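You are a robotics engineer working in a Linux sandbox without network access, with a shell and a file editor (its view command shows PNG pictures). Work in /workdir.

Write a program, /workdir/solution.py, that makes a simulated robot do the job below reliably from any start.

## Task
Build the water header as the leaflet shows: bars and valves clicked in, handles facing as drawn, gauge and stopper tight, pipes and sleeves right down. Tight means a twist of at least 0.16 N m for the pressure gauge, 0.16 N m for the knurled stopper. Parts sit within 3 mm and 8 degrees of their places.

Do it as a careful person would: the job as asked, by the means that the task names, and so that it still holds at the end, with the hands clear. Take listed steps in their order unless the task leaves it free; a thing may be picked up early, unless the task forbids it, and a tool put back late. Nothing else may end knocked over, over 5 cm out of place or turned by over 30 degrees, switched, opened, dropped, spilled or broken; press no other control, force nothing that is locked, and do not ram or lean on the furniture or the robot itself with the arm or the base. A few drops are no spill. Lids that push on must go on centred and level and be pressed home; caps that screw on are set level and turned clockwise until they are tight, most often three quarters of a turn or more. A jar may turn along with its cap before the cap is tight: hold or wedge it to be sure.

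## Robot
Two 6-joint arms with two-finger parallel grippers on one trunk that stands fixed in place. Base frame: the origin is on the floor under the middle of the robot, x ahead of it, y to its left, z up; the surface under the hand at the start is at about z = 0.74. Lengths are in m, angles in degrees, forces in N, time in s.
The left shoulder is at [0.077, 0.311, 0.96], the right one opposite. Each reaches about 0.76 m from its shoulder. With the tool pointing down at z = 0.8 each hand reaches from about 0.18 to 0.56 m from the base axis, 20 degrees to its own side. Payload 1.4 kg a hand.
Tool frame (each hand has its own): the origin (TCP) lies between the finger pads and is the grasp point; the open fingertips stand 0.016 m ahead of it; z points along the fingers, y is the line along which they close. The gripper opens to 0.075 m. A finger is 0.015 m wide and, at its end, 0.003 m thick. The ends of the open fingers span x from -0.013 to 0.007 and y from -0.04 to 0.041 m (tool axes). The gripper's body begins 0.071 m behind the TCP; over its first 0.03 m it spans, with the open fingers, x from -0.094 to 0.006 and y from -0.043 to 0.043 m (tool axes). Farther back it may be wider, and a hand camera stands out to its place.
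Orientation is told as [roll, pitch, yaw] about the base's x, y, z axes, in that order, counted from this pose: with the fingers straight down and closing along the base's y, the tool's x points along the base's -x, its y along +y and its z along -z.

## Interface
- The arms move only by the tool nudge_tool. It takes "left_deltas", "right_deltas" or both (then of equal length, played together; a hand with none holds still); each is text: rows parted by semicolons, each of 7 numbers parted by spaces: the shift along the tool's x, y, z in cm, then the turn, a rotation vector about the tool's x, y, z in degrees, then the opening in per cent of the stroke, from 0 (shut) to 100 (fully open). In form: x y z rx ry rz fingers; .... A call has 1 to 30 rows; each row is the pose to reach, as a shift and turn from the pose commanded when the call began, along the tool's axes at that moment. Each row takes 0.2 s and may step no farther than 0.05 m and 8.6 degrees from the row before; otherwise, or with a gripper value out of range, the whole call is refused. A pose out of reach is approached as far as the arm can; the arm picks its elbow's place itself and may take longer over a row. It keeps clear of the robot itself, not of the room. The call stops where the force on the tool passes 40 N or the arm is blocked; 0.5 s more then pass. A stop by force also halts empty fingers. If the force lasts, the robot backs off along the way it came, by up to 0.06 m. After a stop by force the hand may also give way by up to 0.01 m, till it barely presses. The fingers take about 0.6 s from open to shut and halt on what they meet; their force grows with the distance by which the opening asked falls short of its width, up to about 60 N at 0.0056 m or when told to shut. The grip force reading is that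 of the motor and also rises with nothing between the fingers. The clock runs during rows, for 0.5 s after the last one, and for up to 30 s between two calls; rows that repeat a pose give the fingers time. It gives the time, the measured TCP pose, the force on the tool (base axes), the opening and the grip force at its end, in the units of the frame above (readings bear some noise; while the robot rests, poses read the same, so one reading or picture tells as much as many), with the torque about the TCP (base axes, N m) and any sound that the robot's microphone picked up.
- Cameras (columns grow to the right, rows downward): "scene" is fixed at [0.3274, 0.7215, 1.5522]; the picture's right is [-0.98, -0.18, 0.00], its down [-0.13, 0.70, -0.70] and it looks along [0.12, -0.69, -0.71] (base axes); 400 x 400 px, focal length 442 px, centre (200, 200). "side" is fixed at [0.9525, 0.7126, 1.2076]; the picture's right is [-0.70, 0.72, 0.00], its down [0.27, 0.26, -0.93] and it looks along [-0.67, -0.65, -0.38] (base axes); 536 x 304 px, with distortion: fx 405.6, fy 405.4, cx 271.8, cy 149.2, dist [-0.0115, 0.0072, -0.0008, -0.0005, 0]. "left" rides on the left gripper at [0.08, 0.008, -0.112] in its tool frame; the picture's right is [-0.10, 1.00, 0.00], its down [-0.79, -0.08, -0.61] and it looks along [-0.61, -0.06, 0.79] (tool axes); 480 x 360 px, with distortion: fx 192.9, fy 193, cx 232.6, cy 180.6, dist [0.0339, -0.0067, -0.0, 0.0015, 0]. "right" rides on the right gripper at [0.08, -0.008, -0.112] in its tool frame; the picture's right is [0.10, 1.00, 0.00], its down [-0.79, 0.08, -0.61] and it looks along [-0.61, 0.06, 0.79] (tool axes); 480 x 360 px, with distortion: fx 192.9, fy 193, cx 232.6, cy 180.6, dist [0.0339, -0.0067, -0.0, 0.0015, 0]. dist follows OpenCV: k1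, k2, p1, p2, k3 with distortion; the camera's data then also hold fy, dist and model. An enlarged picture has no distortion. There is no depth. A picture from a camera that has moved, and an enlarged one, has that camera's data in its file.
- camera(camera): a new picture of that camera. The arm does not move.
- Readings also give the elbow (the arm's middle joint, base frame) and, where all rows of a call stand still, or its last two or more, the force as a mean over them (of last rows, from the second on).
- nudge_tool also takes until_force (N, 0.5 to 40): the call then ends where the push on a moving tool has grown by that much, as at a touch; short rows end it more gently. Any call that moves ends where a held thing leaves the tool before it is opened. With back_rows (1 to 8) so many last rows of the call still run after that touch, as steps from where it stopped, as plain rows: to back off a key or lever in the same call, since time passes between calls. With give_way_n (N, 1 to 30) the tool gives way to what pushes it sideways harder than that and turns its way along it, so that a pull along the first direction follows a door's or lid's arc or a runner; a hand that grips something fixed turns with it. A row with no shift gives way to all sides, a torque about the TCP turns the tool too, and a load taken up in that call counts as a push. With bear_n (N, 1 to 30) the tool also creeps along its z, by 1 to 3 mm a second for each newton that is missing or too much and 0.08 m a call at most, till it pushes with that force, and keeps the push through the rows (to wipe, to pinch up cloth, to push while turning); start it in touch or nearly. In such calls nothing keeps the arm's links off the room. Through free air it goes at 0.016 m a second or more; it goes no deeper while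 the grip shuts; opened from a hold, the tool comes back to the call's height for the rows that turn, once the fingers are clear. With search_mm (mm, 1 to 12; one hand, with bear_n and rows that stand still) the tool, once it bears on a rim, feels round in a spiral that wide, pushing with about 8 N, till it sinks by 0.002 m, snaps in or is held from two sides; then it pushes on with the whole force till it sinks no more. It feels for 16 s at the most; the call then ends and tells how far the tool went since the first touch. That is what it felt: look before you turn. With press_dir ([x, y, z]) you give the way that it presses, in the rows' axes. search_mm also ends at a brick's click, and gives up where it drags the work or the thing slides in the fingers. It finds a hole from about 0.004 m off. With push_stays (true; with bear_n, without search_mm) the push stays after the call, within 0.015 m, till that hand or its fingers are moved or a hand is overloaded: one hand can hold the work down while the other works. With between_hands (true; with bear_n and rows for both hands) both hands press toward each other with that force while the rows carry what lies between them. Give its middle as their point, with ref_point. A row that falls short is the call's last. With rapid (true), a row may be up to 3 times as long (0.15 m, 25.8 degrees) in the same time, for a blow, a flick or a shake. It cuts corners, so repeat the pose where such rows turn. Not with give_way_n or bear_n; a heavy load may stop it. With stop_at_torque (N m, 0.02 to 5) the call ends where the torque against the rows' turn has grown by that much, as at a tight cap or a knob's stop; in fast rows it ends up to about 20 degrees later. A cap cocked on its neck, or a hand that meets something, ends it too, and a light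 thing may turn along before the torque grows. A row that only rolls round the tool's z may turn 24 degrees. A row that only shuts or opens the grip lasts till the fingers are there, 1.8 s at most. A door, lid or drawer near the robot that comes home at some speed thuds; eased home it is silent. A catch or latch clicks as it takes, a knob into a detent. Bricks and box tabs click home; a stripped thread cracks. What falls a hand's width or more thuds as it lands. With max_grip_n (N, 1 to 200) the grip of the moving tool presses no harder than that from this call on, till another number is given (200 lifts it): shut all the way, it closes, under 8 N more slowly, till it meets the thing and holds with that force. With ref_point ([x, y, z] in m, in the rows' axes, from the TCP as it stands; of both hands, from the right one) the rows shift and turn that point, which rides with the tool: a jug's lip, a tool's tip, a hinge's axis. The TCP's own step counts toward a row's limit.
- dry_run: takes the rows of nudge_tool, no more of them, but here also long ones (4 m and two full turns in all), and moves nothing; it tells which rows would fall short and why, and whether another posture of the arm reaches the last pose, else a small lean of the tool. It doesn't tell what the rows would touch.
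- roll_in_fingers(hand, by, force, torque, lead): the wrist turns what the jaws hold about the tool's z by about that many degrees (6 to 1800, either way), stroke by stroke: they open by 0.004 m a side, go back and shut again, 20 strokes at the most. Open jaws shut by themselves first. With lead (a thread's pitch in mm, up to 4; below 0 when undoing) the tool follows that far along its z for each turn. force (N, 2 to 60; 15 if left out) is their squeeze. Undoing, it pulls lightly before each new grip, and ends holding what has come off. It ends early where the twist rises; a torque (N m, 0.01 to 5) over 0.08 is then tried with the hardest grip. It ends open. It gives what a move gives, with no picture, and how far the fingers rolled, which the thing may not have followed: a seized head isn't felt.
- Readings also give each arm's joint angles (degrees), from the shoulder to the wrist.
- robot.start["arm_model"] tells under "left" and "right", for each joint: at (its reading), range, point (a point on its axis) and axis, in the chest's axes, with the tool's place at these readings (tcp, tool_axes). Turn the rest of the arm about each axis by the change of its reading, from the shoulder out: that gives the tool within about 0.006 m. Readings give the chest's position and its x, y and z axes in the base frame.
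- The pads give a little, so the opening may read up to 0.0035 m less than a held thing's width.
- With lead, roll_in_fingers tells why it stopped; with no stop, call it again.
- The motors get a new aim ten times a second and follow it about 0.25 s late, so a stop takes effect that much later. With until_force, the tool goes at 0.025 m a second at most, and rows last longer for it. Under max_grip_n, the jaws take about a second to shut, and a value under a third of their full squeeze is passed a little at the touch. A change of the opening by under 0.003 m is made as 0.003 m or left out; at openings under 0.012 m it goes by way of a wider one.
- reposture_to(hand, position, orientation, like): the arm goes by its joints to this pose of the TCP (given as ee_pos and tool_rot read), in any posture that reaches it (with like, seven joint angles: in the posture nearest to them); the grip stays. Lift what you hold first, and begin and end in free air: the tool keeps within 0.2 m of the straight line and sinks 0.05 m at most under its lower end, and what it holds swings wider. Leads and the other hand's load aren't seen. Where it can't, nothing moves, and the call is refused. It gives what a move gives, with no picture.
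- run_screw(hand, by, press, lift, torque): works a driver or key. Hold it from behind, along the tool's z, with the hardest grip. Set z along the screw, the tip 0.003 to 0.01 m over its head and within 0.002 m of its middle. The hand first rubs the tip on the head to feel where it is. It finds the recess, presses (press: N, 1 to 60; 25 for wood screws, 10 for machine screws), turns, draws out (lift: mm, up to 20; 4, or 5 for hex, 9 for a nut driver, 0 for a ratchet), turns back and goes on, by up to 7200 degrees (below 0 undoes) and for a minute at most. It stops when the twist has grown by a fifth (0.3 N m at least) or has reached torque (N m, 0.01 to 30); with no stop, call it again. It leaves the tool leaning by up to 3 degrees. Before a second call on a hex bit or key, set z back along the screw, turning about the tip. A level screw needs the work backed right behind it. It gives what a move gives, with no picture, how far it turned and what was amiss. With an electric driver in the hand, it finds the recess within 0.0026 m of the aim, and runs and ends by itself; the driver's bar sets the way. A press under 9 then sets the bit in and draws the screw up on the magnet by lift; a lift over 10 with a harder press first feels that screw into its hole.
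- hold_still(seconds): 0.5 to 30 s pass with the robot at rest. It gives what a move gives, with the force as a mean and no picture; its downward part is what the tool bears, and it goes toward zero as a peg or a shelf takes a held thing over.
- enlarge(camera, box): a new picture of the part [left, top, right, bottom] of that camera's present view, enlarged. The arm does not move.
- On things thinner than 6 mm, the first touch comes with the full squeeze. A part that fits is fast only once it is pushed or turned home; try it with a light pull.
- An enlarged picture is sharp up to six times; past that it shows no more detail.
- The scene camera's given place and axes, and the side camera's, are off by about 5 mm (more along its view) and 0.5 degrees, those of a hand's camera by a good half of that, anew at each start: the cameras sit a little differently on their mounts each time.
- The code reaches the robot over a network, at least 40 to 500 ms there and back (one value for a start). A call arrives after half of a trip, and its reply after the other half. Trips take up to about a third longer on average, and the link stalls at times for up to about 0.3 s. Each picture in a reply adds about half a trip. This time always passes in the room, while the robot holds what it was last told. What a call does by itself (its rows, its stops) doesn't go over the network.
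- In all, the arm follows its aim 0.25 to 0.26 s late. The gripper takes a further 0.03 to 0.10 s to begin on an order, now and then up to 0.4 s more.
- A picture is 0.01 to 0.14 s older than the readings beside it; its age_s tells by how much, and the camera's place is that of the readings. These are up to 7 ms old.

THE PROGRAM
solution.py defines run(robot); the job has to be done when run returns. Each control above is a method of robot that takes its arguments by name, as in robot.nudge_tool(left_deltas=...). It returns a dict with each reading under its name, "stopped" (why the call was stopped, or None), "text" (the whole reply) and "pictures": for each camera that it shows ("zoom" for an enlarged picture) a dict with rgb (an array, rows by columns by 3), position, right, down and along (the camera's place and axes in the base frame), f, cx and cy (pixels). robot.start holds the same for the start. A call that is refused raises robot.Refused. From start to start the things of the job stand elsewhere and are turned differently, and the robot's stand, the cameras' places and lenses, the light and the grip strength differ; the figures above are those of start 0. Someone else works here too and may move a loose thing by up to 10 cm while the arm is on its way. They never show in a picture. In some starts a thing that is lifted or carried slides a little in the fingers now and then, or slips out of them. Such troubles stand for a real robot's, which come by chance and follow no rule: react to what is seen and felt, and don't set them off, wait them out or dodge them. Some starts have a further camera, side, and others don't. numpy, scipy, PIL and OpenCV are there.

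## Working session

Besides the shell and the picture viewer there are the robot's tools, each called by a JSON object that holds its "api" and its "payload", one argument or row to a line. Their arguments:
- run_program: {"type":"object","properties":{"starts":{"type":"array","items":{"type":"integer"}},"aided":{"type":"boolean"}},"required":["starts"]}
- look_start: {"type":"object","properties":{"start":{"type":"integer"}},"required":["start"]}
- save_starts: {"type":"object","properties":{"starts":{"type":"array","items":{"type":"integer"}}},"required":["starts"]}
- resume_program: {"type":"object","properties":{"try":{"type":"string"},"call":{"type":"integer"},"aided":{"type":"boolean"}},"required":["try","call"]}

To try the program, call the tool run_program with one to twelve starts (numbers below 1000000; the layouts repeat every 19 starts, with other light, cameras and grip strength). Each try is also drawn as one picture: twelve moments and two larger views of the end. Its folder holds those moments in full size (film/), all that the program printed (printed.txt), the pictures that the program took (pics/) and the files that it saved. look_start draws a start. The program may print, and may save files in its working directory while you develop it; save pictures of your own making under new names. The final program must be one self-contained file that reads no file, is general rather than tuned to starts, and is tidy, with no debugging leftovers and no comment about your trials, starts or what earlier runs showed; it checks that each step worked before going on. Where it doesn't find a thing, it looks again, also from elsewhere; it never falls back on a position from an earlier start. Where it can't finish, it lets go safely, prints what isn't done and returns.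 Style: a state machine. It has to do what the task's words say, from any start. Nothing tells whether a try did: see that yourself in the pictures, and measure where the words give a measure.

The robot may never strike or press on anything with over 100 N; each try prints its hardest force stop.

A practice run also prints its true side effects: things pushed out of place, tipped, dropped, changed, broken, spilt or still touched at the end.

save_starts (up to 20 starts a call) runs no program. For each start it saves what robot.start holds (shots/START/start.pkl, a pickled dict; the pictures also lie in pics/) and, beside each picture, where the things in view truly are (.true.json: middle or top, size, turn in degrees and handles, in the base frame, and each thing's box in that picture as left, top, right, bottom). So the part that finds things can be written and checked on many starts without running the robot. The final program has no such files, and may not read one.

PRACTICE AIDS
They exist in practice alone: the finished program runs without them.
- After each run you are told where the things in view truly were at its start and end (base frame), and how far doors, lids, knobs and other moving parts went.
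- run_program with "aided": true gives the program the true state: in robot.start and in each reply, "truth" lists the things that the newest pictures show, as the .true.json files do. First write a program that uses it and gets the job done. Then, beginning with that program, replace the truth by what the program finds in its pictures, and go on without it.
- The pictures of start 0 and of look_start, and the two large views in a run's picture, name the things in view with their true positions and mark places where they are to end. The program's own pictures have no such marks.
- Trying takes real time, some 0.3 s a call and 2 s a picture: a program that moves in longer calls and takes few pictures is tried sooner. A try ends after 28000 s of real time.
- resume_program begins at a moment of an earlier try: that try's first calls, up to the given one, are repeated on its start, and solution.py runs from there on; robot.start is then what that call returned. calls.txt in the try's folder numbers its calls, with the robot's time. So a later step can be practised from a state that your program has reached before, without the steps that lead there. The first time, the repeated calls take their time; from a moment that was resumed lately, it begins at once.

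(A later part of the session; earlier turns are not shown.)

```bash
cd /workdir && cat src/42_kinds.py
```

```text
# ---------------------------------------------------------------- the parts and how they are held

LIFT, SAG = 40 * MM, 9 * MM
SPINS = spun(np.arange(24) * 15 * DEG)


@dataclass(frozen=True)
class Fitting:
    """How a part goes into its seat.

    depth: from the mouth to home; play: how far it may be off at the mouth;
    levers: how much its turns about x, y and z count toward that; pushes: the forces to try.
    """
    depth: float
    play: float
    levers: tuple
    pushes: tuple = ()
    threaded: bool = False


@dataclass
class Kind:
    """A kind of part.

    holds: the places to grip, as rows of y, z, width, opening and depth in the fingers (mm), and a cost;
    they are round, but those at z = 0 are the top and the bottom of a bar;
    lean: how far from upright it may be let go and still right itself.
    """
    shape: Shape
    count: int
    weight: float
    squeeze: float
    holds: tuple
    lean: float
    fitting: Fitting

    @cached_property
    def grips(self):
        """Tool frames in the part's frame that touch it with the pads alone, with their widths, openings and costs."""
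        scene, found = Scene([Body("", self.shape, pose())]), []
        tilts = np.arange(-125, 126, 5) if self.shape.round else np.r_[-120:20:10, 20:60:5, 60:121:10]
        spins = SPINS[:1] if self.shape.round else SPINS
        flats = pose(axes=turn(np.outer([-1, 1], np.pi / 2 * Y)))[:, None] @ SPINS[6::12]
        for y, z, width, opening, depth, cost in np.array(self.holds) * [MM, MM, MM, MM, MM, 1]:
            frames = leaning(0 * Z, 0.0, tilts * DEG) @ pose([4 * MM - depth / 4, 0, -depth])
            frames = shifted((spins if z else flats).reshape(-1, 1, 4, 4) @ frames, [0, y, z]).reshape(-1, 4, 4)
            shut, ajar, wide = (scene.distance(carry(frames, hand_probes(gap)[:, :3])).min(1)
                                for gap in (width + MM, width + 8 * MM, opening))
            costs = cost + 1.5 * np.clip(1 - np.minimum(ajar, wide) / (3.8 * MM), 0, 1)
            keep = np.minimum(shut, wide) > 0
            found.append((frames[keep], np.full(keep.sum(), width), np.full(keep.sum(), opening), costs[keep]))
        return tuple(map(np.concatenate, zip(*found)))

    def rough_grips(self, frame):
        """The same for a part that lies at a frame, with level jaws from any side; it may shift in them as they shut."""
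        tools, found = leaning(0 * Z, *np.mgrid[0:360:15, 0:51:10].reshape(2, -1) * DEG), []
        for twin, hold, depth, aside in product(self.twins[::len(SPINS)], self.holds, (9, 12.5), (-2, 1, 4)):
            y, z, width = np.array(hold[:3]) * MM
            grips = pose(carry(twin, [0, y, z]), frame[:3, :3].T) @ tools @ pose(np.array([aside, 0, -depth]) * MM)
            ahead, across, along = np.moveaxis(carry(inverse(grips), self.shape.skin(2.5 * MM)), -1, 0)
            between = (along < 17 * MM) & (ahead < 8 * MM) & (ahead > 0.8 * along - 21 * MM)
            spans = 2 * (abs(across) * between).max(1)
            costs = 1 + 0.2 * abs(spans - width) / MM + 0.3 * abs(aside - 1) + 0.2 * (depth - 9)
            rows = grips, np.minimum(spans, width), np.ceil(spans / (3 * MM) + 2.3) * 3 * MM, costs
            found.append([column[abs(spans - width) < 11 * MM] for column in rows])
        return tuple(map(np.concatenate, zip(*found)))

    @cached_property
    def twins(self):
        """The frames, told in the part's own, in which it fills the same room; upside down ones come last."""
        if self.shape.reversible:
            return np.concatenate([SPINS, turned(SPINS, np.pi * Y, self.shape.middle)])
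        return SPINS if self.shape.round else SPINS[:1]


CLIP = Fitting(18.5 * MM, 0.8 * MM, (0.02, 0.012, 0.09), (14, 22, 28, 34, 40))
THREAD = Fitting(10 * MM, 0.5 * MM, (0.015, 0.015, 0.002), threaded=True)
PORT = Fitting(12.8 * MM, 0.5 * MM, (0.012, 0.012, 0.008), (10, 18, 24, 30, 36))
BARB = Fitting(19.8 * MM, 0.6 * MM, (0.012, 0.012, 0.002), (8, 14, 20, 26, 32))
SLIDE = Fitting(79.7 * MM, 0.28 * MM, (0.005, 0.005, 0.002))
COLD_HOLDS = ((-15, 25, 24.1, 40, 9, 0), (35, 25, 24.1, 40, 9, 0.7), (10, 0, 28, 44, 14, 0.5), (-45, 0, 28, 44, 9, 2))
HOT_HOLDS = ((10, 25, 24.1, 40, 9, 0), (60, 25, 24.1, 40, 9, 3), (-20, 0, 28, 44, 9, 0.5))
VALVE_HOLDS = ((0, 41, 23.8, 39, 3, 0), (0, 43, 23.8, 39, 9, 0.5), (0, 60, 11.2, 27, 9, 1.5), (0, 58, 11.2, 22, 12, 3),
               (0, 5, 15.8, 29, 11.5, 2), (0, 45, 23.8, 35, 12, 3))
PIPE_HOLDS = ((0, 40, 15.8, 32, 0, 0), (0, 62, 15.8, 32, 3, 0.3), (0, 62, 15.8, 27, 12, 2.5))
GAUGE_HOLDS = ((0, 32, 47.1, 62, 4, 0), (0, 33, 47.1, 62, 9, 0.5))
STOPPER_HOLDS = ((0, 24, 29.2, 45, 6, 0), (0, 24, 29.2, 45, 10, 0.5), (0, 22.5, 29.2, 41, 12, 2.5))
SLEEVE_HOLDS = ((0, 12, 19.1, 34, 10, 0), (0, 9, 19.1, 34, 11.5, 0.5), (0, 8, 19.1, 30, 12.5, 2.5))
KINDS = {"cold bar": Kind(BARS[BLUE], 1, 4.4, 200, COLD_HOLDS, 20 * DEG, CLIP),
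         "hot bar": Kind(BARS[RED], 1, 3.5, 200, HOT_HOLDS, 20 * DEG, CLIP),
         "blue pipe": Kind(PIPES[BLUE], 3, 0.1, 40, PIPE_HOLDS, 0, BARB),
         "red pipe": Kind(PIPES[RED], 2, 0.1, 40, PIPE_HOLDS, 0, BARB),
         "blue valve": Kind(VALVES[BLUE], 3, 0.8, 200, VALVE_HOLDS, 0, PORT),
         "red valve": Kind(VALVES[RED], 2, 0.8, 200, VALVE_HOLDS, 0, PORT),
         "gauge": Kind(GAUGE, 1, 0.8, 45, GAUGE_HOLDS, 0, THREAD),
         "stopper": Kind(STOPPER, 1, 0.5, 45, STOPPER_HOLDS, 0, THREAD),
         "sleeve": Kind(SLEEVE, 5, 0.1, 25, SLEEVE_HOLDS, 22 * DEG, SLIDE)}


class Seat:
    """A place for a part, on the board or on the part in another seat; stage is its step in the leaflet.

    fast: the part has clicked or is tight, or needs neither; done: nothing more is to be tried here.
    """

    PATIENCE = 3

    def __init__(self, name, stage, base, place):
        self.name, self.stage, self.base, self.place = name, stage, base, pose(np.array(place) * MM)
        self.fitting, self.failures, self.tried = KINDS[name].fitting, 0, False
        self.vacate()

    def vacate(self):
        self.part, self.done = None, False
        self.undo()

    def undo(self):
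        self.fast = self.fitting in (BARB, SLIDE)

    @property
    def chain(self):
        """This seat and those that bear it, from the board up."""
        return (self.base.chain if isinstance(self.base, Seat) else []) + [self]

    @property
    def pivot(self):
        """The middle of the port in which a valve, with all that it carries, has a little play."""
        return carry(self.chain[1].home, 6 * MM * Z)

    @property
    def carrier(self):
        return self.base.part if isinstance(self.base, Seat) else self.base

    @property
    def ready(self):
        return not isinstance(self.base, Seat) or self.base.done

    @property
    def home(self):
        return self.carrier.frame @ self.place

    def sunk(self, depth):
        """The frame of a part that has gone so far into the mouth."""
        return self.home @ pose((self.fitting.depth - depth) * Z)

    def target(self, part, depth):
        """Where a part should be when it is so far in; a round one may keep its spin."""
        return self.sunk(depth) @ spun(self.spin(part.frame) * part.shape.round)

    def depth(self, part):
        return -carry(inverse(self.sunk(0)), part.frame[:3, 3])[2]

    def aside(self, part):
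        return norm(carry(inverse(self.home), part.frame[:3, 3])[:2])

    def spin(self, frame):
        """How far a frame is turned about the seat's axis."""
        axes = self.home[:3, :3].T @ frame[:3, :3]
        return np.arctan2(axes[1, 0] - axes[0, 1], axes[0, 0] + axes[1, 1])

    def entered(self, part):
        return self.depth(part) > 3 * MM and self.aside(part) < 2.5 * MM

    @property
    def filled(self):
        """Whether its part is seen to be right down, upright and facing as it should."""
        part = self.part
        return (self.entered(part) and self.depth(part) > self.fitting.depth - 1.6 * MM
                and angle_between(part.frame[:3, 2], Z) < 6.5 * DEG
                and (part.shape.round or abs(self.spin(part.frame)) < 5.5 * DEG))

    @property
    def overhang(self):
        """How far the middle of a pipe stands aside of its valve's port."""
        return (self.part.middle - self.pivot) * [1, 1, 0] if self.fitting is BARB else np.zeros(3)

    @property
    def sound(self):
        return self.fast and self.filled and norm(self.overhang) < 2 * MM

    def judge(self):
        """Settles, after a look, whether there is more to do here; a part that is down isn't tried for ever."""
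        if self.depth(self.part) < self.fitting.depth - 3 * MM:
            self.undo()
        self.failures += not self.sound
        self.done = self.sound or (self.filled and self.failures >= self.PATIENCE)


def leaflet(board):
    """The seats in the order of the leaflet's steps; within a step the rear row comes first."""
    seats = []
    for colour, bar, plug, hue in ((RED, "hot bar", "stopper", "red"), (BLUE, "cold bar", "gauge", "blue")):
        clips = Seat(bar, 1, board, (BAR_ROW[colour], 0, BAR_SEAT[colour] + 13.5))
        seats += [clips, Seat(plug, 2, clips, (0, 30 - BAR_HALF[colour], 18))]
        for y in port_places(colour):
            port = Seat(hue + " valve", 3, clips, (0, y, 15))
            barb = Seat(hue + " pipe", 4, port, (0, 0, 47.4))
            seats += [port, barb, Seat("sleeve", 5, barb, (0, 0, 0))]
    return sorted(seats, key=lambda seat: seat.stage)


@dataclass
class Move:
    """An arm takes a part, thought of as being at the frame start, by a grip, and brings it to the frame end.

    stand is the frame in which the part comes to rest on the bench; it is None if the move ends in the seat.
    cost is that of the part's whole way; risk is that of taking it.
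    """
    cost: float
    risk: float
    rough: bool
    arm: Arm
    part: Body
    start: np.ndarray
    grip: np.ndarray
    width: float
    opening: float
    end: np.ndarray
    stand: np.ndarray


class Spot:
    """Frames at which a part may be taken or let go, and what that costs for each arm and grip."""

    def __init__(self, planner, frames, extra=0.0, stand=None, exact=False):
        self.planner, self.frames, self.extra, self.stand = planner, frames, extra, stand
        self.assess(exact)

    def assess(self, exact):
        self.exact, self.table = exact, self.planner.costs(self.frames, exact)
        self.giving = (self.table + np.reshape(self.extra, (-1, 1))).min(0)
        self.taking = self.table[:len(self.planner.spins)].min(0)

    def frame(self, column):
        return self.frames[(self.table[:, column] + self.extra).argmin()]


class Planner:
    """Chooses the arms, the grips and the stopovers on the bench that take a part to its seat."""

    STOPOVER, ROUGH = 4.0, False

    def __init__(self, cell, part, shunned):
        self.cell, self.part, self.kind, self.shunned = cell, part, KINDS[part.name], shunned
        self.scene, self.turning = Scene([body for body in cell.things if body is not part]), False
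        self.grips, self.twins = self.kind.grips, self.kind.twins

    @property
    def spins(self):
        return self.twins[:len(SPINS)]

    def costs(self, frames, exact):
        """For each frame of the part, the cost of each arm's grips; unless exact, only the bench is in the way."""
        grips, _, openings, costs = self.grips
        table = np.full((len(frames), len(self.cell.arms), len(grips)), np.inf)
        for opening in np.unique(openings):
            rows, columns = np.nonzero((frames[:, 2, :3] @ grips[:, :3, 2].T < -0.25) & (openings == opening))
            tools, probes = frames[rows] @ grips[columns], hand_probes(opening)
            above = (tools[:, 2, :3] @ probes[:, :3].T - probes[:, 3]).min(1) + tools[:, 2, 3] - BENCH_Z
            for i, arm in enumerate(self.cell.arms):
                some = np.nonzero(above > 0)[0]
                cost = self.grip_costs(arm, tools[some], above[some], opening if exact else None)
                table[rows[some], i, columns[some]] = cost + costs[columns[some]]
        return table.reshape(len(frames), -1)

    def grip_costs(self, arm, tools, room, opening):
        q = arm.model.joints(tools)
        free = slack(q)
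        if opening:
            free = np.minimum(free, slack(arm.model.joints(shifted(tools, LIFT * Z))) + 2 * DEG)
            for frames in (tools, shifted(tools, LIFT / 2 * Z)):
                some = (free > 5 * DEG) & (room > 0)
                room[some] = np.minimum(room[some], clearances(arm, frames[some], opening, self.scene, None, SAG * self.turning))
        cost = (4 * np.clip(1 - room / (9 * MM), 0, 1) ** 2 + 4 * np.clip(1 - free / (25 * DEG), 0, 1) ** 2
                + (1 + tools[:, 2, 2]) + 0.3 * abs(q[:, 4:]).sum(1))
        for other, tool in self.shunned:
            if other is arm and len(tools):
                gaps = difference(tools, tool)
                cost += 3 * (norm(gaps[:, :3]) < 0.03) * np.clip(1 - norm(gaps[:, 3:]) / (30 * DEG), 0, 1)
        return np.where((free > 5 * DEG) & (room > 0), cost, np.inf)

    def stations(self, posture, leans):
        """Free places on the bench before the board where the part can rest in a posture, and be let go with leans."""
        shape, twins, spots = self.kind.shape, self.spins, []
        axes = np.concatenate([pose(axes=posture) @ twins @ pose(axes=turn(lean * Y)) for lean in leans])
        axes = shifted(axes, np.outer(-carry(axes, shape.hull)[..., 2].min(1), Z))
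        extra = np.repeat(1.0 * np.array(leans, bool), len(twins))
        for place in self.cell.front_places():
            for spin in SPINS[:1] if shape.round and posture[2, 2] > 0.9 else SPINS[::2]:
                frames = shifted(spin @ axes, place)
                points = carry(frames[0], shape.skin(8 * MM)) * [1, 1, 0] + (BENCH_Z + 0.02) * Z
                if within(points, self.cell.region()).all() and self.scene.distance(points).min() > 0.019:
                    spots.append(Spot(self, frames, extra, frames[0]))
        return spots

    def stopovers(self, frame):
        """The stations for the part when upright and, if it is lying at a frame, when it lies like that."""
        lean, postures = self.kind.lean, self.kind.shape.postures
        present = postures[(postures[:, 2] @ frame[2, :3]).argmax()]
        return (self.stations(np.eye(3), (0, lean, -lean) if lean else (0,))
                + (self.stations(present, (0,)) if present[2, 2] < 0.9 else []))

    def goal(self, seat, depth):
        """The spot at which the hand has the part so deep in its seat.

        It counts double, as the work is done there; a hand that leans far pushes poorly, and its camera is dazzled.
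        """
        self.turning = seat.fitting.threaded
        spot = Spot(self, seat.sunk(depth) @ self.spins, exact=True)
        if self.turning:
            spot.table = np.mean([np.roll(spot.table, i, 0) for i in range(-1, 4)], 0)
        tilts = np.tile(angle_between(self.grips[0][:, :3, 2], -Z), len(self.cell.arms))
        weakness = 6 * np.maximum(tilts / (25 * DEG) - (1.4 if seat.fitting.pushes else 1.9), 0) ** 2
        spot.table, self.turning = 2 * spot.table + weakness, False
        spot.giving = spot.table.min(0)
        return spot

    def move(self, seat):
        """The first move on the cheapest way to a seat, or to the bench if there is none; None if there is no way."""
        start = Spot(self, self.part.frame @ self.twins, exact=True)
        taking = start.giving
        ends = [] if seat is None else [self.goal(seat, 8 * MM if seat.fitting is SLIDE else seat.fitting.depth)]
        direct = min([(taking + end.giving).min() for end in ends], default=np.inf)
        spots = self.stopovers(self.part.frame) if direct > self.STOPOVER + 3 and np.isfinite(taking).any() else []
        while True:
            cost, column, way = self.cheapest(taking, spots, ends or spots)
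            if not np.isfinite(cost):
                return None
            if all(spot.exact for spot in way):
                break
            for spot in way:
                if not spot.exact:
                    spot.assess(True)
        return self.made(cost, taking[column], column, start.frame(column), way[0])

    def made(self, cost, risk, column, start, spot):
        side, index = divmod(column, len(self.grips[0]))
        grip, width, opening, _ = (values[index] for values in self.grips)
        return Move(cost, risk, self.ROUGH, self.cell.arms[side], self.part, start, grip, width, opening,
                    spot.frame(column), spot.stand)

    def regrip(self, seat):
        """A move that takes hold of a part that is in its seat but not home; None if there is none."""
        goal = self.goal(seat, seat.depth(self.part))
        column, twins, cost = goal.giving.argmin(), self.part.frame @ self.spins, goal.giving.min()
        start = twins[norm(difference(twins, goal.frame(column))[:, 3:]).argmin()]
        return self.made(cost, 0, column, start, goal) if np.isfinite(cost) else None

    def retreat(self, move):
        """A move that is under way, changed to end at a free place on the bench, or else where it began."""
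        self.grips = tuple(np.array([value]) for value in (move.grip, move.width, move.opening, 0))
        column = self.cell.arms.index(move.arm)
        spots = sorted(self.stopovers(move.start), key=lambda spot: spot.giving[column])[:8]
        for spot in spots:
            spot.assess(True)
        spot = min(spots, key=lambda spot: spot.giving[column], default=None)
        if spot is None or not np.isfinite(spot.giving[column]):
            return replace(move, end=move.start, stand=move.start)
        return replace(move, end=spot.frame(column), stand=spot.stand)

    def cheapest(self, taking, spots, ends):
        """The cost, the first grip and the spots of the cheapest way with three stopovers at most."""
        if not ends:
            return np.inf, 0, []
        table = np.array([end.giving for end in ends])
        ahead, ways = table.min(0), [[ends[i]] for i in table.argmin(0)]
        takings, givings = np.array([spot.taking for spot in spots]), np.array([spot.giving for spot in spots])
        for _ in range(3 if spots else 0):
            onward = takings + ahead
            table = givings + onward.min(1)[:, None] + self.STOPOVER
            nexts, better = onward.argmin(1), table.min(0) < ahead
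            ways = [[spots[i]] + ways[nexts[i]] if gain else way for i, gain, way in zip(table.argmin(0), better, ways)]
            ahead = np.minimum(ahead, table.min(0))
        column = (taking + ahead).argmin()
        return (taking + ahead)[column], column, ways[column]


class Fetcher(Planner):
    """Plans to take a part that is hemmed in by a rough grip, and to lay it down in the open."""

    ROUGH = True

    def __init__(self, cell, part, shunned):
        super().__init__(cell, part, shunned)
        self.grips, self.twins = self.kind.rough_grips(part.frame), SPINS[:1]
        costs = self.costs(part.frame[None], True).reshape(len(cell.arms), -1).min(0)
        self.grips = tuple(values[np.argsort(costs)[:40]] for values in self.grips)

    def stopovers(self, frame):
        return self.stations(frame[:3, :3], (0,))
```

```bash
cd /workdir && cat src/60_skills.py
```

```text
# ---------------------------------------------------------------- handling parts

class Hands(Chart):
    """Takes parts, sets them down, and fits them into their seats."""

    HOVER = 11 * MM
    TIGHT = 0.22

    def track(self, arms, part, points, spreads, carriers=()):
        """Finds a part anew in enlarged pictures; it is sought farther afield if it or what it sits on doesn't show well."""
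        views, frame = [self.zoom(arm, points) for arm in arms], part.frame
        holder = next((arm for arm in arms if arm.held is part), None)
        for scale, searches in ((1, 1), (3, 2)):
            part.loosen(*np.multiply(spreads, scale))
            for carrier in carriers:
                carrier.loosen(*np.multiply((0.1, 0.02, 0.1, 0.02), scale ** 2))
            self.fit(views, searches, looseness=0.3 * scale)
            if holder and spreads[1] * scale > 0.5 and self.has_slid(holder, views):
                part.loosen(1, 1, 1, 1)
                self.fit(views)
            if min(body.support for body in (part, *carriers)) > 0.48:
                break
        if part.support < 0.3:
            part.frame = frame
            if holder:
                holder.hold(part)
            raise Setback("the %s doesn't show where it should" % part.name)

    def has_slid(self, arm, views):
        """Whether views show a held part clearly better after a slide or a swing between the pads; if so, it is put there."""
        part, stills = arm.held, [view.still() for view in views]
        for still in stills:
            still.hidden = np.zeros_like(still.hidden)
        cov = turned_doubt(np.diag(np.array([4 * MM, MM, 4 * MM, DEG, 5 * DEG, DEG]) ** 2), arm.frame[:3, :3]) + doubt(0, 7, 0, 0)
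        slid = Body(part.name, part.shape, part.frame, cov)
        Fit(stills, [body for body in self.bodies if body is not part] + [slid], [slid]).run(2)
        moved = norm(carry(slid.frame, part.shape.hull) - carry(part.frame, part.shape.hull)).max()
        if slid.support < part.support + 0.04 or moved < 2.5 * MM or slid.seen < 0.7 * part.seen:
            return False
        part.frame = slid.frame
        arm.hold(part)
        return True

    def post(self, arm, point, through, eyes=(), span=(0.17, 0.36), ghosts=()):
        """Has a hand's camera look at a point, from another side than some eyes."""
        frame = self.viewpoint(arm, point, through, eyes, span, ghosts)
        if frame is None:
            raise Setback("the %s hand finds no place to look from" % arm.hand)
        self.travel(arm, frame)
        return self.look(arm, 2)

    def inspect(self, part):
        """Looks at a doubtful part from close by, and finds anew what lies there."""
        arm, point, views, eyes = self.arms[int(part.middle[1] < 0)], part.middle, [], []
        self.park(self.other(arm))
        self.things.remove(part)
        self.things.append(Body("unknown", UNKNOWN, pose(point)))
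        for _ in range(3):
            with suppress(Setback):
                views.append(self.post(arm, point, self.things[-1:], eyes, (0.15, 0.26)))
                views.append(self.zoom(arm, self.things[-1].surround(25 * MM)))
                eyes.append(arm.eye)
        self.things.pop()
        known = len(self.things)
        self.find_parts(views, point[:2] + [[-0.05], [0.05]])
        for body in self.things[known:]:
            body.inspected = True
        self.views += views

    # ---- taking and leaving

    def check_hold(self, move):
        if move.arm.width < move.width - 6 * MM:
            move.arm.let_go()
            raise Setback("the %s has slipped from the hand" % move.part.name)

    def lane(self, move, frame):
        """The shift that takes the hand from a grip at a frame clear of the part, and the opening for it.

        Both are chosen to leave the fingers the most room; the upright way comes first, as the arm errs most in height.
        """
        scene, alone, options = Scene(self.things), Scene([move.part]), []
        ahead = unit(np.cross(frame[:3, 1], Z))
        for way in unit(np.array([Z, Z + 0.3 * ahead, Z - 0.3 * ahead, Z - frame[:3, 2], -frame[:3, 2]])):
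            shifts = np.outer(np.arange(15) * 5 * MM, way)
            frames = shifted(frame, shifts)
            reach = max(np.argmin(np.r_[slack(move.arm.model.joints(frames)) > 2 * DEG, False]) - 1, 3)
            clear = alone.distance(carry(frames, hand_probes(0)[:, :3])).min(1)
            last = min(reach, 7 + np.argmax(np.r_[clear[7:] > 10 * MM, True]))
            for opening in np.minimum(move.opening + np.array([0, 6, 13]) * MM, STROKE):
                probes = hand_probes(opening)
                gaps = scene.distance(carry(frames[:last + 1], probes[:, :3]), 0.06) - probes[:, 3]
                cost = np.log(np.exp(-gaps[1:] / (2 * MM)).sum() + 2) + 0.6 * angle_between(way, Z) + 15 * opening
                options.append((cost + 2 * np.clip(1 - clear[last] / (10 * MM), 0, 1), shifts[last], opening))
        return min(options, key=lambda option: option[0])[1:]

    def approach(self, move):
        """Brings the open fingers round a part."""
        arm, part = move.arm, move.part
        part.put(move.start)
        shift, opening = self.lane(move, part.frame @ move.grip)
        self.grip(arm, opening)
        self.travel(arm, shifted(part.frame @ move.grip, shift))
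        for body in self.furniture.values():
            body.loosen(2, 0.01, 0.01, 0.7)
        lean = 0.7 if part.frame[2, 2] > 0.99 else 2
        part.loosen(3, 0.7, lean, 3)
        self.look(arm, 2)
        bias = np.zeros(3)
        for _ in range(3):
            self.track([arm], part, part.surround(12 * MM), (1, 0.3, lean / 2, 1))
            if norm(difference(part.frame, move.start)[:3]) > 15 * MM:
                raise Setback("the %s has moved" % part.name)
            miss = self.close_in(move, shift, bias)
            if norm(difference(part.frame @ move.grip, arm.frame)[:3]) < 4.5 * MM:
                return
            bias = bias + 0.7 * np.clip(miss, -5 * MM, 5 * MM) * [1, 1, 0]
            self.glide(arm, shifted(arm.frame, shift))
        raise Setback("the fingers don't get round the %s" % part.name)

    def close_in(self, move, shift, bias):
        """Takes the open hand down its lane, with a bias, and steers it to the grip; gives by how much it missed the lane."""
        arm, part = move.arm, move.part
        goal = shifted(part.frame @ move.grip, bias)
        if norm(np.cross(difference(goal, arm.frame)[:3], unit(shift))) > 5 * MM:
            self.glide(arm, shifted(goal, shift), step=5 * MM)
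        self.glide(arm, shifted(goal, 0.8 * shift), goal, step=7 * MM, free=False)
        self.track([arm], part, part.surround(12 * MM), (0.5, 0.2, 0.3, 0.5))
        miss = difference(part.frame @ move.grip, arm.frame)[:3]
        if miss[2] > -16 * MM:
            self.steer(arm, pose(), part.frame @ move.grip, np.array([0.7, 0.7, 1, 0.01, 0.01, 0.01]), 1.2 * MM)
        return miss - shift * miss[2] / shift[2]

    def clasp(self, move, squeeze):
        """Shuts the fingers on a part, which centres it between the pads."""
        arm, part = move.arm, move.part
        self.grip(arm, 0, squeeze)
        self.command(arm, [arm.sent])
        if not -5 * MM < arm.width - move.width < (11 if move.rough else 2) * MM:
            self.release(move)
            raise Setback("the fingers didn't close on the %s as they should" % part.name)
        offset = difference(inverse(part.frame @ move.grip) @ arm.frame, pose())
        part.put(arm.frame @ inverse(move.grip @ twist_pose(offset * [1, 0, 1, 0, 1, 0])))
        arm.hold(part)
        part.cov = doubt(0.7, 0.7, 1, 1)

    def lift(self, move):
        arm, part = move.arm, move.part
        arm.weight = KINDS[part.name].weight
        self.glide(arm, shifted(arm.frame, 14 * MM * Z), shifted(arm.frame, LIFT * Z), step=8 * MM)
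        self.check_hold(move)
        if not move.rough:
            self.track([arm], part, part.surround(18 * MM), (1, 1, 1.5, 1.5))

    def unclasp(self, arm, opening):
        arm.let_go()
        self.relax(arm)
        self.grip(arm, opening)

    def release(self, move):
        shift, opening = self.lane(move, move.arm.frame)
        self.unclasp(move.arm, opening)
        self.glide(move.arm, shifted(move.arm.frame, shift), step=9 * MM)

    def carry_to(self, move, frame):
        """Brings a held part to a frame, and sees how it lies in the fingers there."""
        arm, part = move.arm, move.part
        self.travel(arm, frame @ arm.grasp)
        self.check_hold(move)
        part.loosen(1, 1, 1.5, 1.5)
        self.look(arm)
        self.track([arm], part, part.surround(18 * MM), (0.7, 0.7, 1, 1))

    def lower(self, move, frame):
        """Lowers a held part onto the bench at a frame, and leaves it there."""
        arm = move.arm
        self.glide(arm, shifted(frame, 8 * MM * Z) @ arm.grasp)
        arm.weight = 0
        self.glide(arm, shifted(frame, -5 * MM * Z) @ arm.grasp, step=4 * MM, free=False)
        self.release(move)

    def lay_down(self, move):
        """Puts a part on the bench without a look at how it lies in the fingers."""
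        self.travel(move.arm, shifted(move.end, LIFT * Z) @ move.arm.grasp)
        self.lower(move, move.end)

    def set_down(self, move):
        part = move.part
        self.carry_to(move, shifted(move.end, LIFT * Z))
        self.lower(move, move.end)
        part.put(shifted(move.stand, (part.frame - move.end)[:3, 3] * [1, 1, 0]))
        part.cov = doubt(4, 0.3, 0.5 if move.stand[2, 2] > 0.9 else 3, 4)
        self.look(move.arm, 2)
        self.track([move.arm], part, part.surround(20 * MM), (1, 0.1, 0.2, 1))
        part.inspected = True

    # ---- seats

    @staticmethod
    def scope(seat, part):
        """The points that a picture should hold while a part goes into its seat."""
        if part.shape.size > 0.05:
            return part.surround(10 * MM)
        return np.vstack([carry(seat.sunk(0), 0.025 * np.vstack([np.eye(3), -np.eye(3)])), part.middle])

    def post_watcher(self, move, seat, anew=False):
        """Has the free hand's camera look at a seat from the side; if anew, from another one than before."""
        arm, part = move.arm, move.part
        ghosts = arm.ghosts(seat.target(part, min(seat.fitting.depth, 0.02)) @ arm.grasp)
        eyes = [arm.eye] + [self.other(arm).eye] * anew
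        self.post(self.other(arm), seat.sunk(0)[:3, 3], (part, seat.carrier), eyes, ghosts=ghosts)
        self.watch(seat, part, (1, 1, 1, 1))

    def watch(self, seat, part, spreads=(0.3, 0.3, 0.3, 0.2)):
        if seat.fitting in (BARB, SLIDE):
            seat.carrier.rock(seat.pivot, 0.4 * spreads[2])
        self.track(self.arms, part, self.scope(seat, part), spreads, [seat.carrier])

    def hover(self, arm, seat):
        """Glides down to where the shoulder alone should take a held part into the mouth of its seat."""
        q = arm.model.joints(seat.target(arm.held, 0) @ arm.grasp)
        q[1] += self.HOVER / arm.levers(q, inverse(arm.grasp)[:3, 3])[1, 2]
        if seat.depth(arm.held) > -0.02:
            self.glide(arm, shifted(arm.frame, (seat.depth(arm.held) + 0.03) * Z), step=7 * MM)
        self.glide(arm, arm.model.frame(q), step=6 * MM)
        self.watch(seat, arm.held, (0.7, 0.7, 1, 0.5))

    def line_up(self, arm, seat):
        """Steers a held part until lowering the shoulder will take it into the mouth of its seat."""
        part, fitting = arm.held, seat.fitting
        for _ in range(7):
            if norm(arm.miss(inverse(arm.grasp), seat.target(part, 0), True)[0][:2]) > 7 * MM:
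                self.hover(arm, seat)
            if self.steer(arm, inverse(arm.grasp), seat.target(part, 0), np.r_[1, 1, 1, fitting.levers], fitting.play, True):
                return
            self.watch(seat, part)

    def sink(self, arm, seat):
        """Lowers a held part by the shoulder until it is in the mouth of its seat or on the rim."""
        for _ in range(3):
            self.swing(arm, max(arm.miss(inverse(arm.grasp), seat.target(arm.held, 8 * MM), True)[2], 1.7 * DEG))
            if seat.depth(arm.held) > -1.5 * MM:
                break
        self.watch(seat, arm.held, (0.5, 1, 1, 0.5))

    def enter(self, move, seat):
        """Takes a held part into the mouth of its seat."""
        arm, part, fitting = move.arm, move.part, seat.fitting
        seat.carrier.loosen(0.4, 0.3, 0.7, 0.2)
        self.carry_to(move, seat.sunk(-0.03) @ spun(seat.spin(move.end)))
        seat.tried = True
        for attempt in range(9):
            arm.weight = KINDS[part.name].weight
            if attempt % 3 == 0:
                self.post_watcher(move, seat, attempt > 0)
            if attempt % 3 == 0 or seat.depth(part) > 3 * MM:
                self.hover(arm, seat)
            self.line_up(arm, seat)
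            self.sink(arm, seat)
            if fitting.pushes and not seat.entered(part) and seat.aside(part) < fitting.play + 0.7 * MM:
                self.push(arm, seat, 8 * MM, fitting.pushes[min(attempt, 1)])
            if seat.entered(part):
                return
            self.check_hold(move)
        raise Setback("the %s doesn't go into its seat" % part.name)

    def push(self, arm, seat, depth, force):
        """Pushes a held part toward a depth in its seat; a bar is kept against the tall end of its clips."""
        arm.weight = 0
        self.shove(arm, seat.target(arm.held, depth) @ arm.grasp, force, seat.home[:3, 1] if seat.fitting is CLIP else None)
        self.watch(seat, arm.held, (0.7, 2, 1, 0.5))

    def press_home(self, move, seat):
        """Pushes harder and harder until a part is home, or the arm can do no more."""
        pushes = seat.fitting.pushes
        for force in pushes:
            self.push(move.arm, seat, seat.fitting.depth, force)
            seat.fast |= self.clicks > 0
            if self.stopped or (seat.fast and seat.filled and (self.clicks or force > pushes[0])):
                break
        for _ in range(4):
            if self.right_up(move.arm, seat):
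                break
            self.watch(seat, move.part, (0.7, 0.3, 1.5, 0.3))

    def right_up(self, arm, seat):
        """Steers the middle of a pipe over its valve's port; tells whether it was there already."""
        spot = inverse(arm.grasp) @ pose(seat.part.shape.middle)
        target = shifted(arm.frame @ spot, -seat.overhang)
        return self.steer(arm, spot, target, np.array([1, 1, 0.3, 0.005, 0.005, 0.005]), 1.1 * MM, taps=2)

    def slide_on(self, move, seat):
        """Takes a loose ring well onto its pipe, from where it slides down by itself."""
        arm, part = move.arm, move.part
        self.glide(arm, shifted(arm.frame, -max(15 * MM - seat.depth(part), 4 * MM) * Z), step=4 * MM, free=False)

    def sweep(self, move, seat):
        """The least and the most spin about a seat's axis that the hand can reach from where it is."""
        arm, angles = move.arm, np.arange(-20, 21) * 6 * DEG
        frames = turned(self.centred(move, seat), np.outer(angles, seat.home[:3, 2]), seat.home[:3, 3])
        room = clearances(arm, frames, move.opening, self.obstacles(arm, [move.part]), margin=SAG)
        free = slack(arm.model.joints(frames))
        blocked = np.nonzero((free < min(12 * DEG, free[20])) | (room < min(6 * MM, room[20] - MM)))[0]
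        ends = np.max(blocked[blocked < 20] + 1, initial=0), np.min(blocked[blocked > 20] - 1, initial=40)
        return angles[list(ends)] + self.hand_spin(move, seat, arm.frame)

    def centred(self, move, seat):
        """The frame in which the hand, at its present spin, rightly grips a part that is nearly down."""
        return seat.sunk(seat.fitting.depth - 1.5 * MM) @ spun(self.hand_spin(move, seat, move.arm.frame)) @ move.grip

    def circle_to(self, move, seat, spin, frame, force):
        """Takes the hand round a seat's axis to a spin, as if it began at a frame, and pushes down on the way."""
        arm = move.arm
        angle = spin - self.hand_spin(move, seat, frame)
        angles = np.linspace(0, angle, int(abs(angle) / (6.5 * DEG)) + 2)[1:]
        path = arm.model.joints(turned(frame, np.outer(angles, seat.home[:3, 2]), seat.home[:3, 3]))
        aims = arm.aims(path) + arm.strain(path, -force * Z, np.zeros(3))
        self.strive(arm, np.vstack([aims, aims[-1]]))
        if self.stopped:
            raise Setback("the hand was stopped while it turned the %s" % move.part.name)

    @staticmethod
    def hand_spin(move, seat, frame):
        """The spin of a hand's frame about a seat, counted near to the one at which the move ends."""
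        planned = seat.spin(move.end)
        return planned + wrap(seat.spin(frame @ inverse(move.grip)) - planned)

    def stroke(self, move, seat, start, end, squeeze):
        """Goes open to one spin, shuts with a force if there is one and turns to another; gives the twist felt there."""
        arm = move.arm
        self.circle_to(move, seat, start, self.centred(move, seat), 0)
        if squeeze:
            self.steer(arm, pose(), self.centred(move, seat), np.array([1, 1, 0.8, 0.01, 0.01, 0.01]), 2.8 * MM, taps=3)
            self.grip(arm, 0, squeeze)
            if arm.width < move.width - 6 * MM:
                raise Setback("the %s is no longer between the fingers" % move.part.name)
        self.circle_to(move, seat, end, self.centred(move, seat), 3 * bool(squeeze))
        twist = arm.torque[2]
        if squeeze:
            self.unclasp(arm, move.opening)
        return twist

    def screw_home(self, move, seat):
        """Turns a part in with a grip that slips once it is down, and then with harder ones until it is tight."""
        arm, part = move.arm, move.part
        self.park(self.other(arm))
        low, high = self.sweep(move, seat)
        if high - low < 25 * DEG:
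            raise Setback("there is no room to turn the %s" % part.name)
        gentle = squeeze = 0.38 / move.width
        self.grip(arm, 0, 1.5 * gentle)
        self.circle_to(move, seat, low, arm.frame, 3)
        self.unclasp(arm, move.opening)
        part.frame, near = seat.target(part, seat.fitting.depth - 1.5 * MM), min(low + 36 * DEG, high)
        free, tight = [self.stroke(move, seat, near, low, 0) + 0.035] * 2, 0
        for count in range(int(5.5 * 2 * np.pi / (high - low)) + 12):
            if count % 4 == 0:
                part.cov = doubt(0.3, 1.5, 0.5, 1)
                self.fit([self.zoom(arm, part.surround(35 * MM))])
            twist = self.stroke(move, seat, high if squeeze == gentle else near, low, squeeze)
            excess = twist - np.median(free)
            tight = (tight + (excess > self.TIGHT)) * (excess > 0.07)
            if tight == 2:
                seat.fast = True
                return
            free += [twist] * bool(excess < 0.05 and len(free) < 8)
            growth = np.interp(excess, (0.03, 0.07, 0.12, self.TIGHT, 0.3), (0.6, 1.25, 1.35, 1.1, 1))
            squeeze = squeeze * growth if squeeze * growth > 1.15 * gentle else gentle
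            squeeze = min(squeeze, 3.3 * gentle)

    @staticmethod
    def allow_play(seat, angle):
        """Allows for a lean of the valve under a seat, with all that it carries up to there."""
        if seat.fitting in (BARB, SLIDE):
            for each in seat.chain[1:]:
                each.part.rock(seat.pivot, angle)

    def examine(self, seat):
        """Finds how a part that has been let go sits, from new sides if need be; tells whether it is in its seat."""
        part, home = seat.part, seat.fitting.depth
        depths = [home] + [max(seat.depth(part), 0)] * bool(seat.depth(part) < home - 2 * MM)
        guesses = [seat.sunk(depth) @ spun(seat.spin(part.frame)) for depth in depths]
        points = carry(np.array(guesses), part.shape.hull).reshape(-1, 3)
        for attempt in range(4):
            if attempt:
                arm = self.arms[attempt % 2]
                self.post(arm, carry(guesses[0], part.shape.middle), (part, seat.carrier), [self.other(arm).eye])
            views, found = [self.zoom(arm, np.vstack([points + 12 * MM, points - 12 * MM])) for arm in self.arms], []
            for guess in guesses:
                part.frame, part.cov = guess, doubt(0.5, 1.5, 1.2, 3)
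                self.allow_play(seat, 0.7)
                self.fit(views, 2)
                found.append((part.support * (part.seen > 0.06), part.frame, part.cov))
            support, part.frame, part.cov = max(found, key=lambda finding: finding[0])
            if support > 0.45:
                return seat.entered(part)
        return False
```

```bash
cd /workdir && cat src/70_job.py; cat src/40_plan.py
```

```text
# ---------------------------------------------------------------- the job

State = Enum("State", "CALIBRATE SURVEY CHOOSE INSPECT PICK FETCH SET_DOWN ENTER FASTEN CHECK RECOVER REVIEW FINISH DONE")

# Poses of the left hand (x, y, z, azimuth, tilt) from which its camera sees all of its side; the right hand mirrors them.
SURVEY = np.array([(0.40, 0.10, 1.00, -15, 10), (0.27, 0.13, 1.00, -25, 2), (0.52, 0.12, 0.98, -20, 25),
                   (0.42, 0.30, 1.00, 0, 10), (0.40, 0.42, 0.97, -60, 25), (0.27, 0.36, 1.00, 0, 2),
                   (0.42, 0.17, 0.97, 50, 25), (0.43, 0.44, 1.00, 8, 10), (0.54, 0.36, 0.98, 5, 25)])


class Job(Hands):
    """The state machine: each state is a method that gives the next state."""

    MOST_SETBACKS, MOST_FAILURES, HEMMED_IN = 30, 10, 6.0

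    def __init__(self, robot):
        super().__init__(robot)
        self.state, self.seats, self.seat, self.move, self.suspect = State.CALIBRATE, [], None, None, None
        self.shunned, self.doubted, self.surveys, self.setbacks, self.reviewed = [], [], 0, 0, False

    def step(self):
        """Goes through one state; whatever goes wrong in it leads to a recovery."""
        try:
            self.state = getattr(self, "on_" + self.state.name.lower())()
        except Exception as setback:
            print("setback:", setback)
            self.note_failure()
            self.state = State.RECOVER if self.setbacks < self.MOST_SETBACKS else State.FINISH

    def note_failure(self):
        """Counts a failure against the seat, and shuns the pose of the hand at which it came about."""
        self.setbacks += 1
        if self.seat and self.state is not State.RECOVER:
            self.seat.failures += 1
        if self.state in (State.PICK, State.FETCH, State.SET_DOWN, State.ENTER, State.FASTEN):
            frame = self.move.start if self.state is State.PICK else self.move.end
            self.shunned.append((self.move.arm, frame @ self.move.grip))

    @property
    def loose(self):
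        seated = [seat.part for seat in self.seats]
        return [body for body in self.things if body.name in KINDS and body not in seated]

    @staticmethod
    def doubtful(part):
        """Whether a small part needs a closer look, as it is lying or showed poorly."""
        return part.shape.size < 0.05 and not part.inspected and (part.frame[2, 2] < 0.9 or part.quality < 0.2)

    def visit(self, arm, stop):
        """Takes a picture from a pose of the survey, if the hand can get there."""
        x, y, z, azimuth, tilt = stop
        side = np.sign(SHOULDER[arm.hand][1])
        frame = leaning(np.array([x, side * y, z]), side * azimuth * DEG, tilt * DEG)
        if slack(arm.model.joints(frame)) < DEG or clearances(arm, frame[None], arm.opening, self.obstacles(arm))[0] < 0.02:
            return []
        self.travel(arm, frame)
        return [self.snap(arm)]

    def plan(self, seat):
        """The cheapest first move for a seat; None if no part can be brought there."""
        if seat.part:
            return Planner(self, seat.part, self.shunned).regrip(seat)
        moves = []
        for part in sorted(self.loose, key=lambda part: (part.frame[2, 2] < 0.9, -part.quality)):
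            if part.name == seat.name and not any(move.cost < 5 for move in moves):
                moves += filter(None, [self.first_move(part, seat)])
        return min(moves, key=lambda move: move.cost + 20 * move.rough, default=None)

    def first_move(self, part, seat):
        """The first move of a part toward a seat, or to a free place; if it is hard to take, it is fetched out first."""
        move = Planner(self, part, self.shunned).move(seat)
        if move and move.risk < self.HEMMED_IN:
            return move
        rough = Fetcher(self, part, self.shunned).move(None)
        return rough if rough and (not move or rough.risk < move.risk - 1.5) else move

    def vacate(self, seat):
        """Forgets the part in a seat, with all that it carried."""
        for other in self.seats:
            if seat in other.chain:
                other.vacate()

    # ---- the states

    def on_calibrate(self):
        """Finds where the cameras sit on the hands, the colour of the light, and the board."""
        firsts = []
        for arm in self.arms:
            views = self.visit(arm, SURVEY[5]) + self.visit(arm, SURVEY[1]) + self.visit(arm, SURVEY[0])
            self.learn_tint(arm, views)
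            fingers = []
            for opening in (0.035, STROKE):
                self.grip(arm, opening)
                fingers.append(self.snap(arm, [130, 100, 340, 258]))
            self.calibrate_camera(arm, fingers)
            firsts.append(views[-1])
            self.park(arm)
        self.find_board(firsts)
        self.seats = leaflet(self.board)
        return State.SURVEY

    def on_survey(self):
        """Charts all loose things anew; a part that has gone missing may be in the seat that was tried."""
        stops = SURVEY + bool(self.surveys) * RNG.uniform(-1, 1, SURVEY.shape) * [0.03, 0.04, 0.02, 15, 2]
        self.surveys, tours = self.surveys + 1, []
        self.park_both()
        for arm in self.arms:
            arm.model.forget(0.15)
            self.grip(arm, STROKE)
            tours.append([view for stop in stops for view in self.visit(arm, stop)])
            self.park(arm)
        views = [view for pair in zip_longest(*tours) for view in pair if view]
        loose = self.loose
        self.things = [body for body in self.things if body not in loose and body.name not in self.furniture]
        self.review(views[:14], 2)
        self.find_furniture(views)
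        self.review(views, 2)
        self.find_parts(views + self.views, self.region())
        for seat in self.seats:
            if seat.tried and seat.ready and not seat.part and self.missing([seat.name]):
                seat.part, seat.tried = Body(seat.name, KINDS[seat.name].shape, seat.home, doubt(1, 1, 1, 1)), False
                self.things.append(seat.part)
                self.doubted.append(seat)
        return State.CHOOSE

    def on_choose(self):
        """Chooses the next seat in the leaflet's order, a part for it, and the part's first move."""
        self.doubted = [seat for seat in self.doubted if seat.part]
        if self.doubted:
            self.seat = self.doubted.pop(0)
            return State.CHECK
        waiting = [seat for seat in self.seats if not seat.done and seat.ready and seat.failures < self.MOST_FAILURES]
        if not waiting:
            return State.FINISH if self.reviewed else State.REVIEW
        waiting = [seat for seat in waiting if seat.stage == waiting[0].stage]
        strays = [part for part in self.loose if part.shape.size < 0.05
                  and within(carry(inverse(self.board.frame), part.middle), BOARD_SPAN)]
        options = chain(((None, self.first_move(part, None)) for part in strays),
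                        ((seat, self.plan(seat)) for seat in waiting))
        self.seat, self.move = next((option for option in options if option[1]), (None, None))
        parts = [self.move.part] if self.move else [part for part in self.loose if part.name == waiting[0].name]
        self.suspect = next(filter(self.doubtful, parts), None)
        if self.suspect:
            return State.INSPECT
        if self.move:
            return State.PICK
        self.seat = waiting[0]
        self.seat.failures += 2
        return State.CHECK if self.seat.part else State.SURVEY

    def on_inspect(self):
        self.inspect(self.suspect)
        return State.CHOOSE

    def on_pick(self):
        move, seat = self.move, self.seat
        self.park(self.other(move.arm))
        self.views, self.clicks, self.reviewed = [], 0, False
        self.approach(move)
        self.clasp(move, KINDS[move.part.name].squeeze)
        if seat and seat.part:
            self.post_watcher(move, seat)
            return State.FASTEN
        self.lift(move)
        return State.FETCH if move.rough else State.ENTER if move.stand is None else State.SET_DOWN

    def on_fetch(self):
        if self.seat:
            self.seat.failures += 1
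        self.lay_down(self.move)
        self.suspect, self.move = self.move.part, None
        return State.INSPECT

    def on_set_down(self):
        self.set_down(self.move)
        return State.CHOOSE

    def on_enter(self):
        self.enter(self.move, self.seat)
        self.seat.part = self.move.part
        self.seat.part.inspected = True
        return State.FASTEN

    def on_fasten(self):
        fasten = {THREAD: self.screw_home, SLIDE: self.slide_on}.get(self.seat.fitting, self.press_home)
        fasten(self.move, self.seat)
        self.release(self.move)
        return State.CHECK

    def on_check(self):
        """Sees how a part sits; if something was heard to pop out, the bar under it is pressed again."""
        seat, self.move, clicks, self.clicks = self.seat, None, self.clicks, 0
        seat.fast |= clicks > 0 and bool(seat.fitting.pushes)
        if clicks < 0:
            seat.chain[0].fast = seat.chain[0].done = False
        if not self.examine(seat):
            self.vacate(seat)
            raise Setback("the %s isn't in its seat" % seat.name)
        seat.judge()
        return State.CHOOSE

    def on_recover(self):
        """Empties the hands: a part that is in its seat stays there, any other is put on the bench."""
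        move, seat = self.move, self.seat
        seated = bool(move and seat and seat.part)
        if move and move.arm.held:
            self.command(move.arm, [move.arm.sent] * 3)
            with suppress(Setback):
                self.check_hold(move)
        if move and move.arm.held and not seated:
            with suppress(Setback):
                self.park(self.other(move.arm))
            self.lay_down(Planner(self, move.part, []).retreat(move))
        elif move and (move.arm.held or seated):
            self.release(move)
        self.move = None
        if seated:
            return State.CHECK
        return State.SURVEY if self.seats else State.CALIBRATE

    def on_review(self):
        """Looks the whole header over; the seats that seem amiss are then checked one by one."""
        self.reviewed, self.seat = True, None
        taken = [seat for seat in self.seats if seat.done]
        parts, middle = [seat.part for seat in taken], carry(self.board.frame, 0.09 * Z)
        self.park_both()
        for arm in self.arms:
            self.post(arm, middle, parts, [self.other(arm).eye], (0.25, 0.36))
        for seat in taken:
            seat.part.loosen(0.4, 0.7, 0.5, 1.5 * (seat.fitting is not CLIP))
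            self.allow_play(seat, 0.7)
        self.fit([self.zoom(arm, [middle] + [part.middle for part in parts]) for arm in self.arms], 2)
        self.doubted = [seat for seat in taken if not seat.sound or (seat.part.seen > 0.05 and seat.part.support < 0.3)]
        return State.CHOOSE

    def on_finish(self):
        """Lets go of anything still held where it rests, takes the hands away, and tells what isn't done."""
        for arm in self.arms:
            with suppress(Setback, self.robot.Refused):
                if arm.held:
                    self.glide(arm, shifted(arm.frame, (BENCH_Z - arm.held.middle[2]) * Z), step=5 * MM, until_force=12)
                    self.release(self.move)
                self.park(arm)
        undone = [seat.name for seat in self.seats if not (seat.done and seat.fast)] if self.seats else ["everything"]
        print("not done: " + ", ".join(undone) if undone else "the header is built")
        return State.DONE


def run(robot):
    job = Job(robot)
    while job.state is not State.DONE:
        job.step()
# ---------------------------------------------------------------- ways

def clearances(arm, frames, opening, scene, load=None, margin=0.0):
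    """For each tool frame, the least room between the arm and the scene (30 mm at most); bulky parts keep a margin."""
    out = [np.zeros(0)]
    for start in range(0, len(frames), 200):
        points, radii = arm.probes(frames[start:start + 200], opening, load)
        wide = radii > 10 * MM
        out.append(np.minimum((scene.distance(points[:, wide], 0.075 + margin) - radii[wide]).min(1) - margin,
                              (scene.distance(points[:, ~wide], 0.034) - radii[~wide]).min(1)))
    return np.minimum(np.concatenate(out), 0.03)


class Router:
    """Finds a path of joint readings that keeps an arm and its load clear of a scene."""

    ROOM = 22 * MM

    def __init__(self, arm, scene):
        self.arm, self.scene, self.load = arm, scene, arm.load()
        self.opening = max(arm.width, arm.opening)

    def room(self, path):
        return clearances(self.arm, self.arm.model.frame(path), self.opening, self.scene, self.load)

    def raised(self, q, height, way=Z):
        """The farthest of a few poses straight above q, or along another way, that is within reach."""
        frames = shifted(self.arm.model.frame(q), np.outer([1, 0.7, 0.4], height * way))
        return next((p for p in self.arm.model.joints(frames) if slack(p) > 2 * DEG), q)

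    def leg(self, a, b):
        frames = tool_frame(self.arm.hand, np.linspace(a, b, 9))
        steps = difference(frames[1:], frames[:-1])
        length = np.maximum(norm(steps[:, :3]), 0.3 * norm(steps[:, 3:])).sum()
        return np.linspace(a, b, int(length / 0.011) + 2)[1:]

    def candidates(self, start, goal):
        yield []
        for first, second in ((0.04, 0.04), (0.09, 0.04), (0.04, 0.09), (0.1, 0.1), (0.17, 0.17)):
            yield [self.raised(start, first), self.raised(goal, second)]
        for i in range(50):
            ends = [self.raised(q, RNG.uniform(0.02, 0.12), blend(pose(Z), pose(-frame[:3, 2]), RNG.random())[:3, 3])
                    for q, frame in ((start, self.arm.frame), (goal, self.arm.model.frame(goal)))]
            middle = np.mean(ends, 0) - np.array([0, 15, 0, 0, 0, 0]) * DEG + RNG.normal(size=6) * (8 + i / 2) * DEG
            if slack(middle) > 3 * DEG:
                yield [ends[0], middle, ends[1]]

    def route(self, start, goal):
        ends = self.room(np.array([start, goal]))
        best, least = None, 12 * MM
        for stops in self.candidates(start, goal):
            stops = [start] + stops + [goal]
            path = np.vstack([self.leg(a, b) for a, b in zip(stops, stops[1:])])
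            index = np.arange(len(path))
            needed = np.minimum(self.ROOM, np.minimum(ends[0] + 2 * MM * index, ends[1] + 2 * MM * index[::-1]) - MM)
            room = self.room(path)
            lack = (needed - room).max()
            if lack < least and (room > np.minimum(needed, 8 * MM) - 2 * MM).all():
                best, least = self.thinned(path, room), lack
            if least <= 0:
                break
        return best

    @staticmethod
    def thinned(path, room):
        """Fewer, longer rows where there is room; short ones near things and at the end."""
        chosen = [len(path) - 1]
        while chosen[-1] > 0:
            near = room[max(chosen[-1] - 6, 0):chosen[-1] + 4].min()
            chosen.append(max(chosen[-1] - int(np.clip(near / (7 * MM), 1, min(4, len(chosen)))), 0))
        return path[chosen[::-1]]
```

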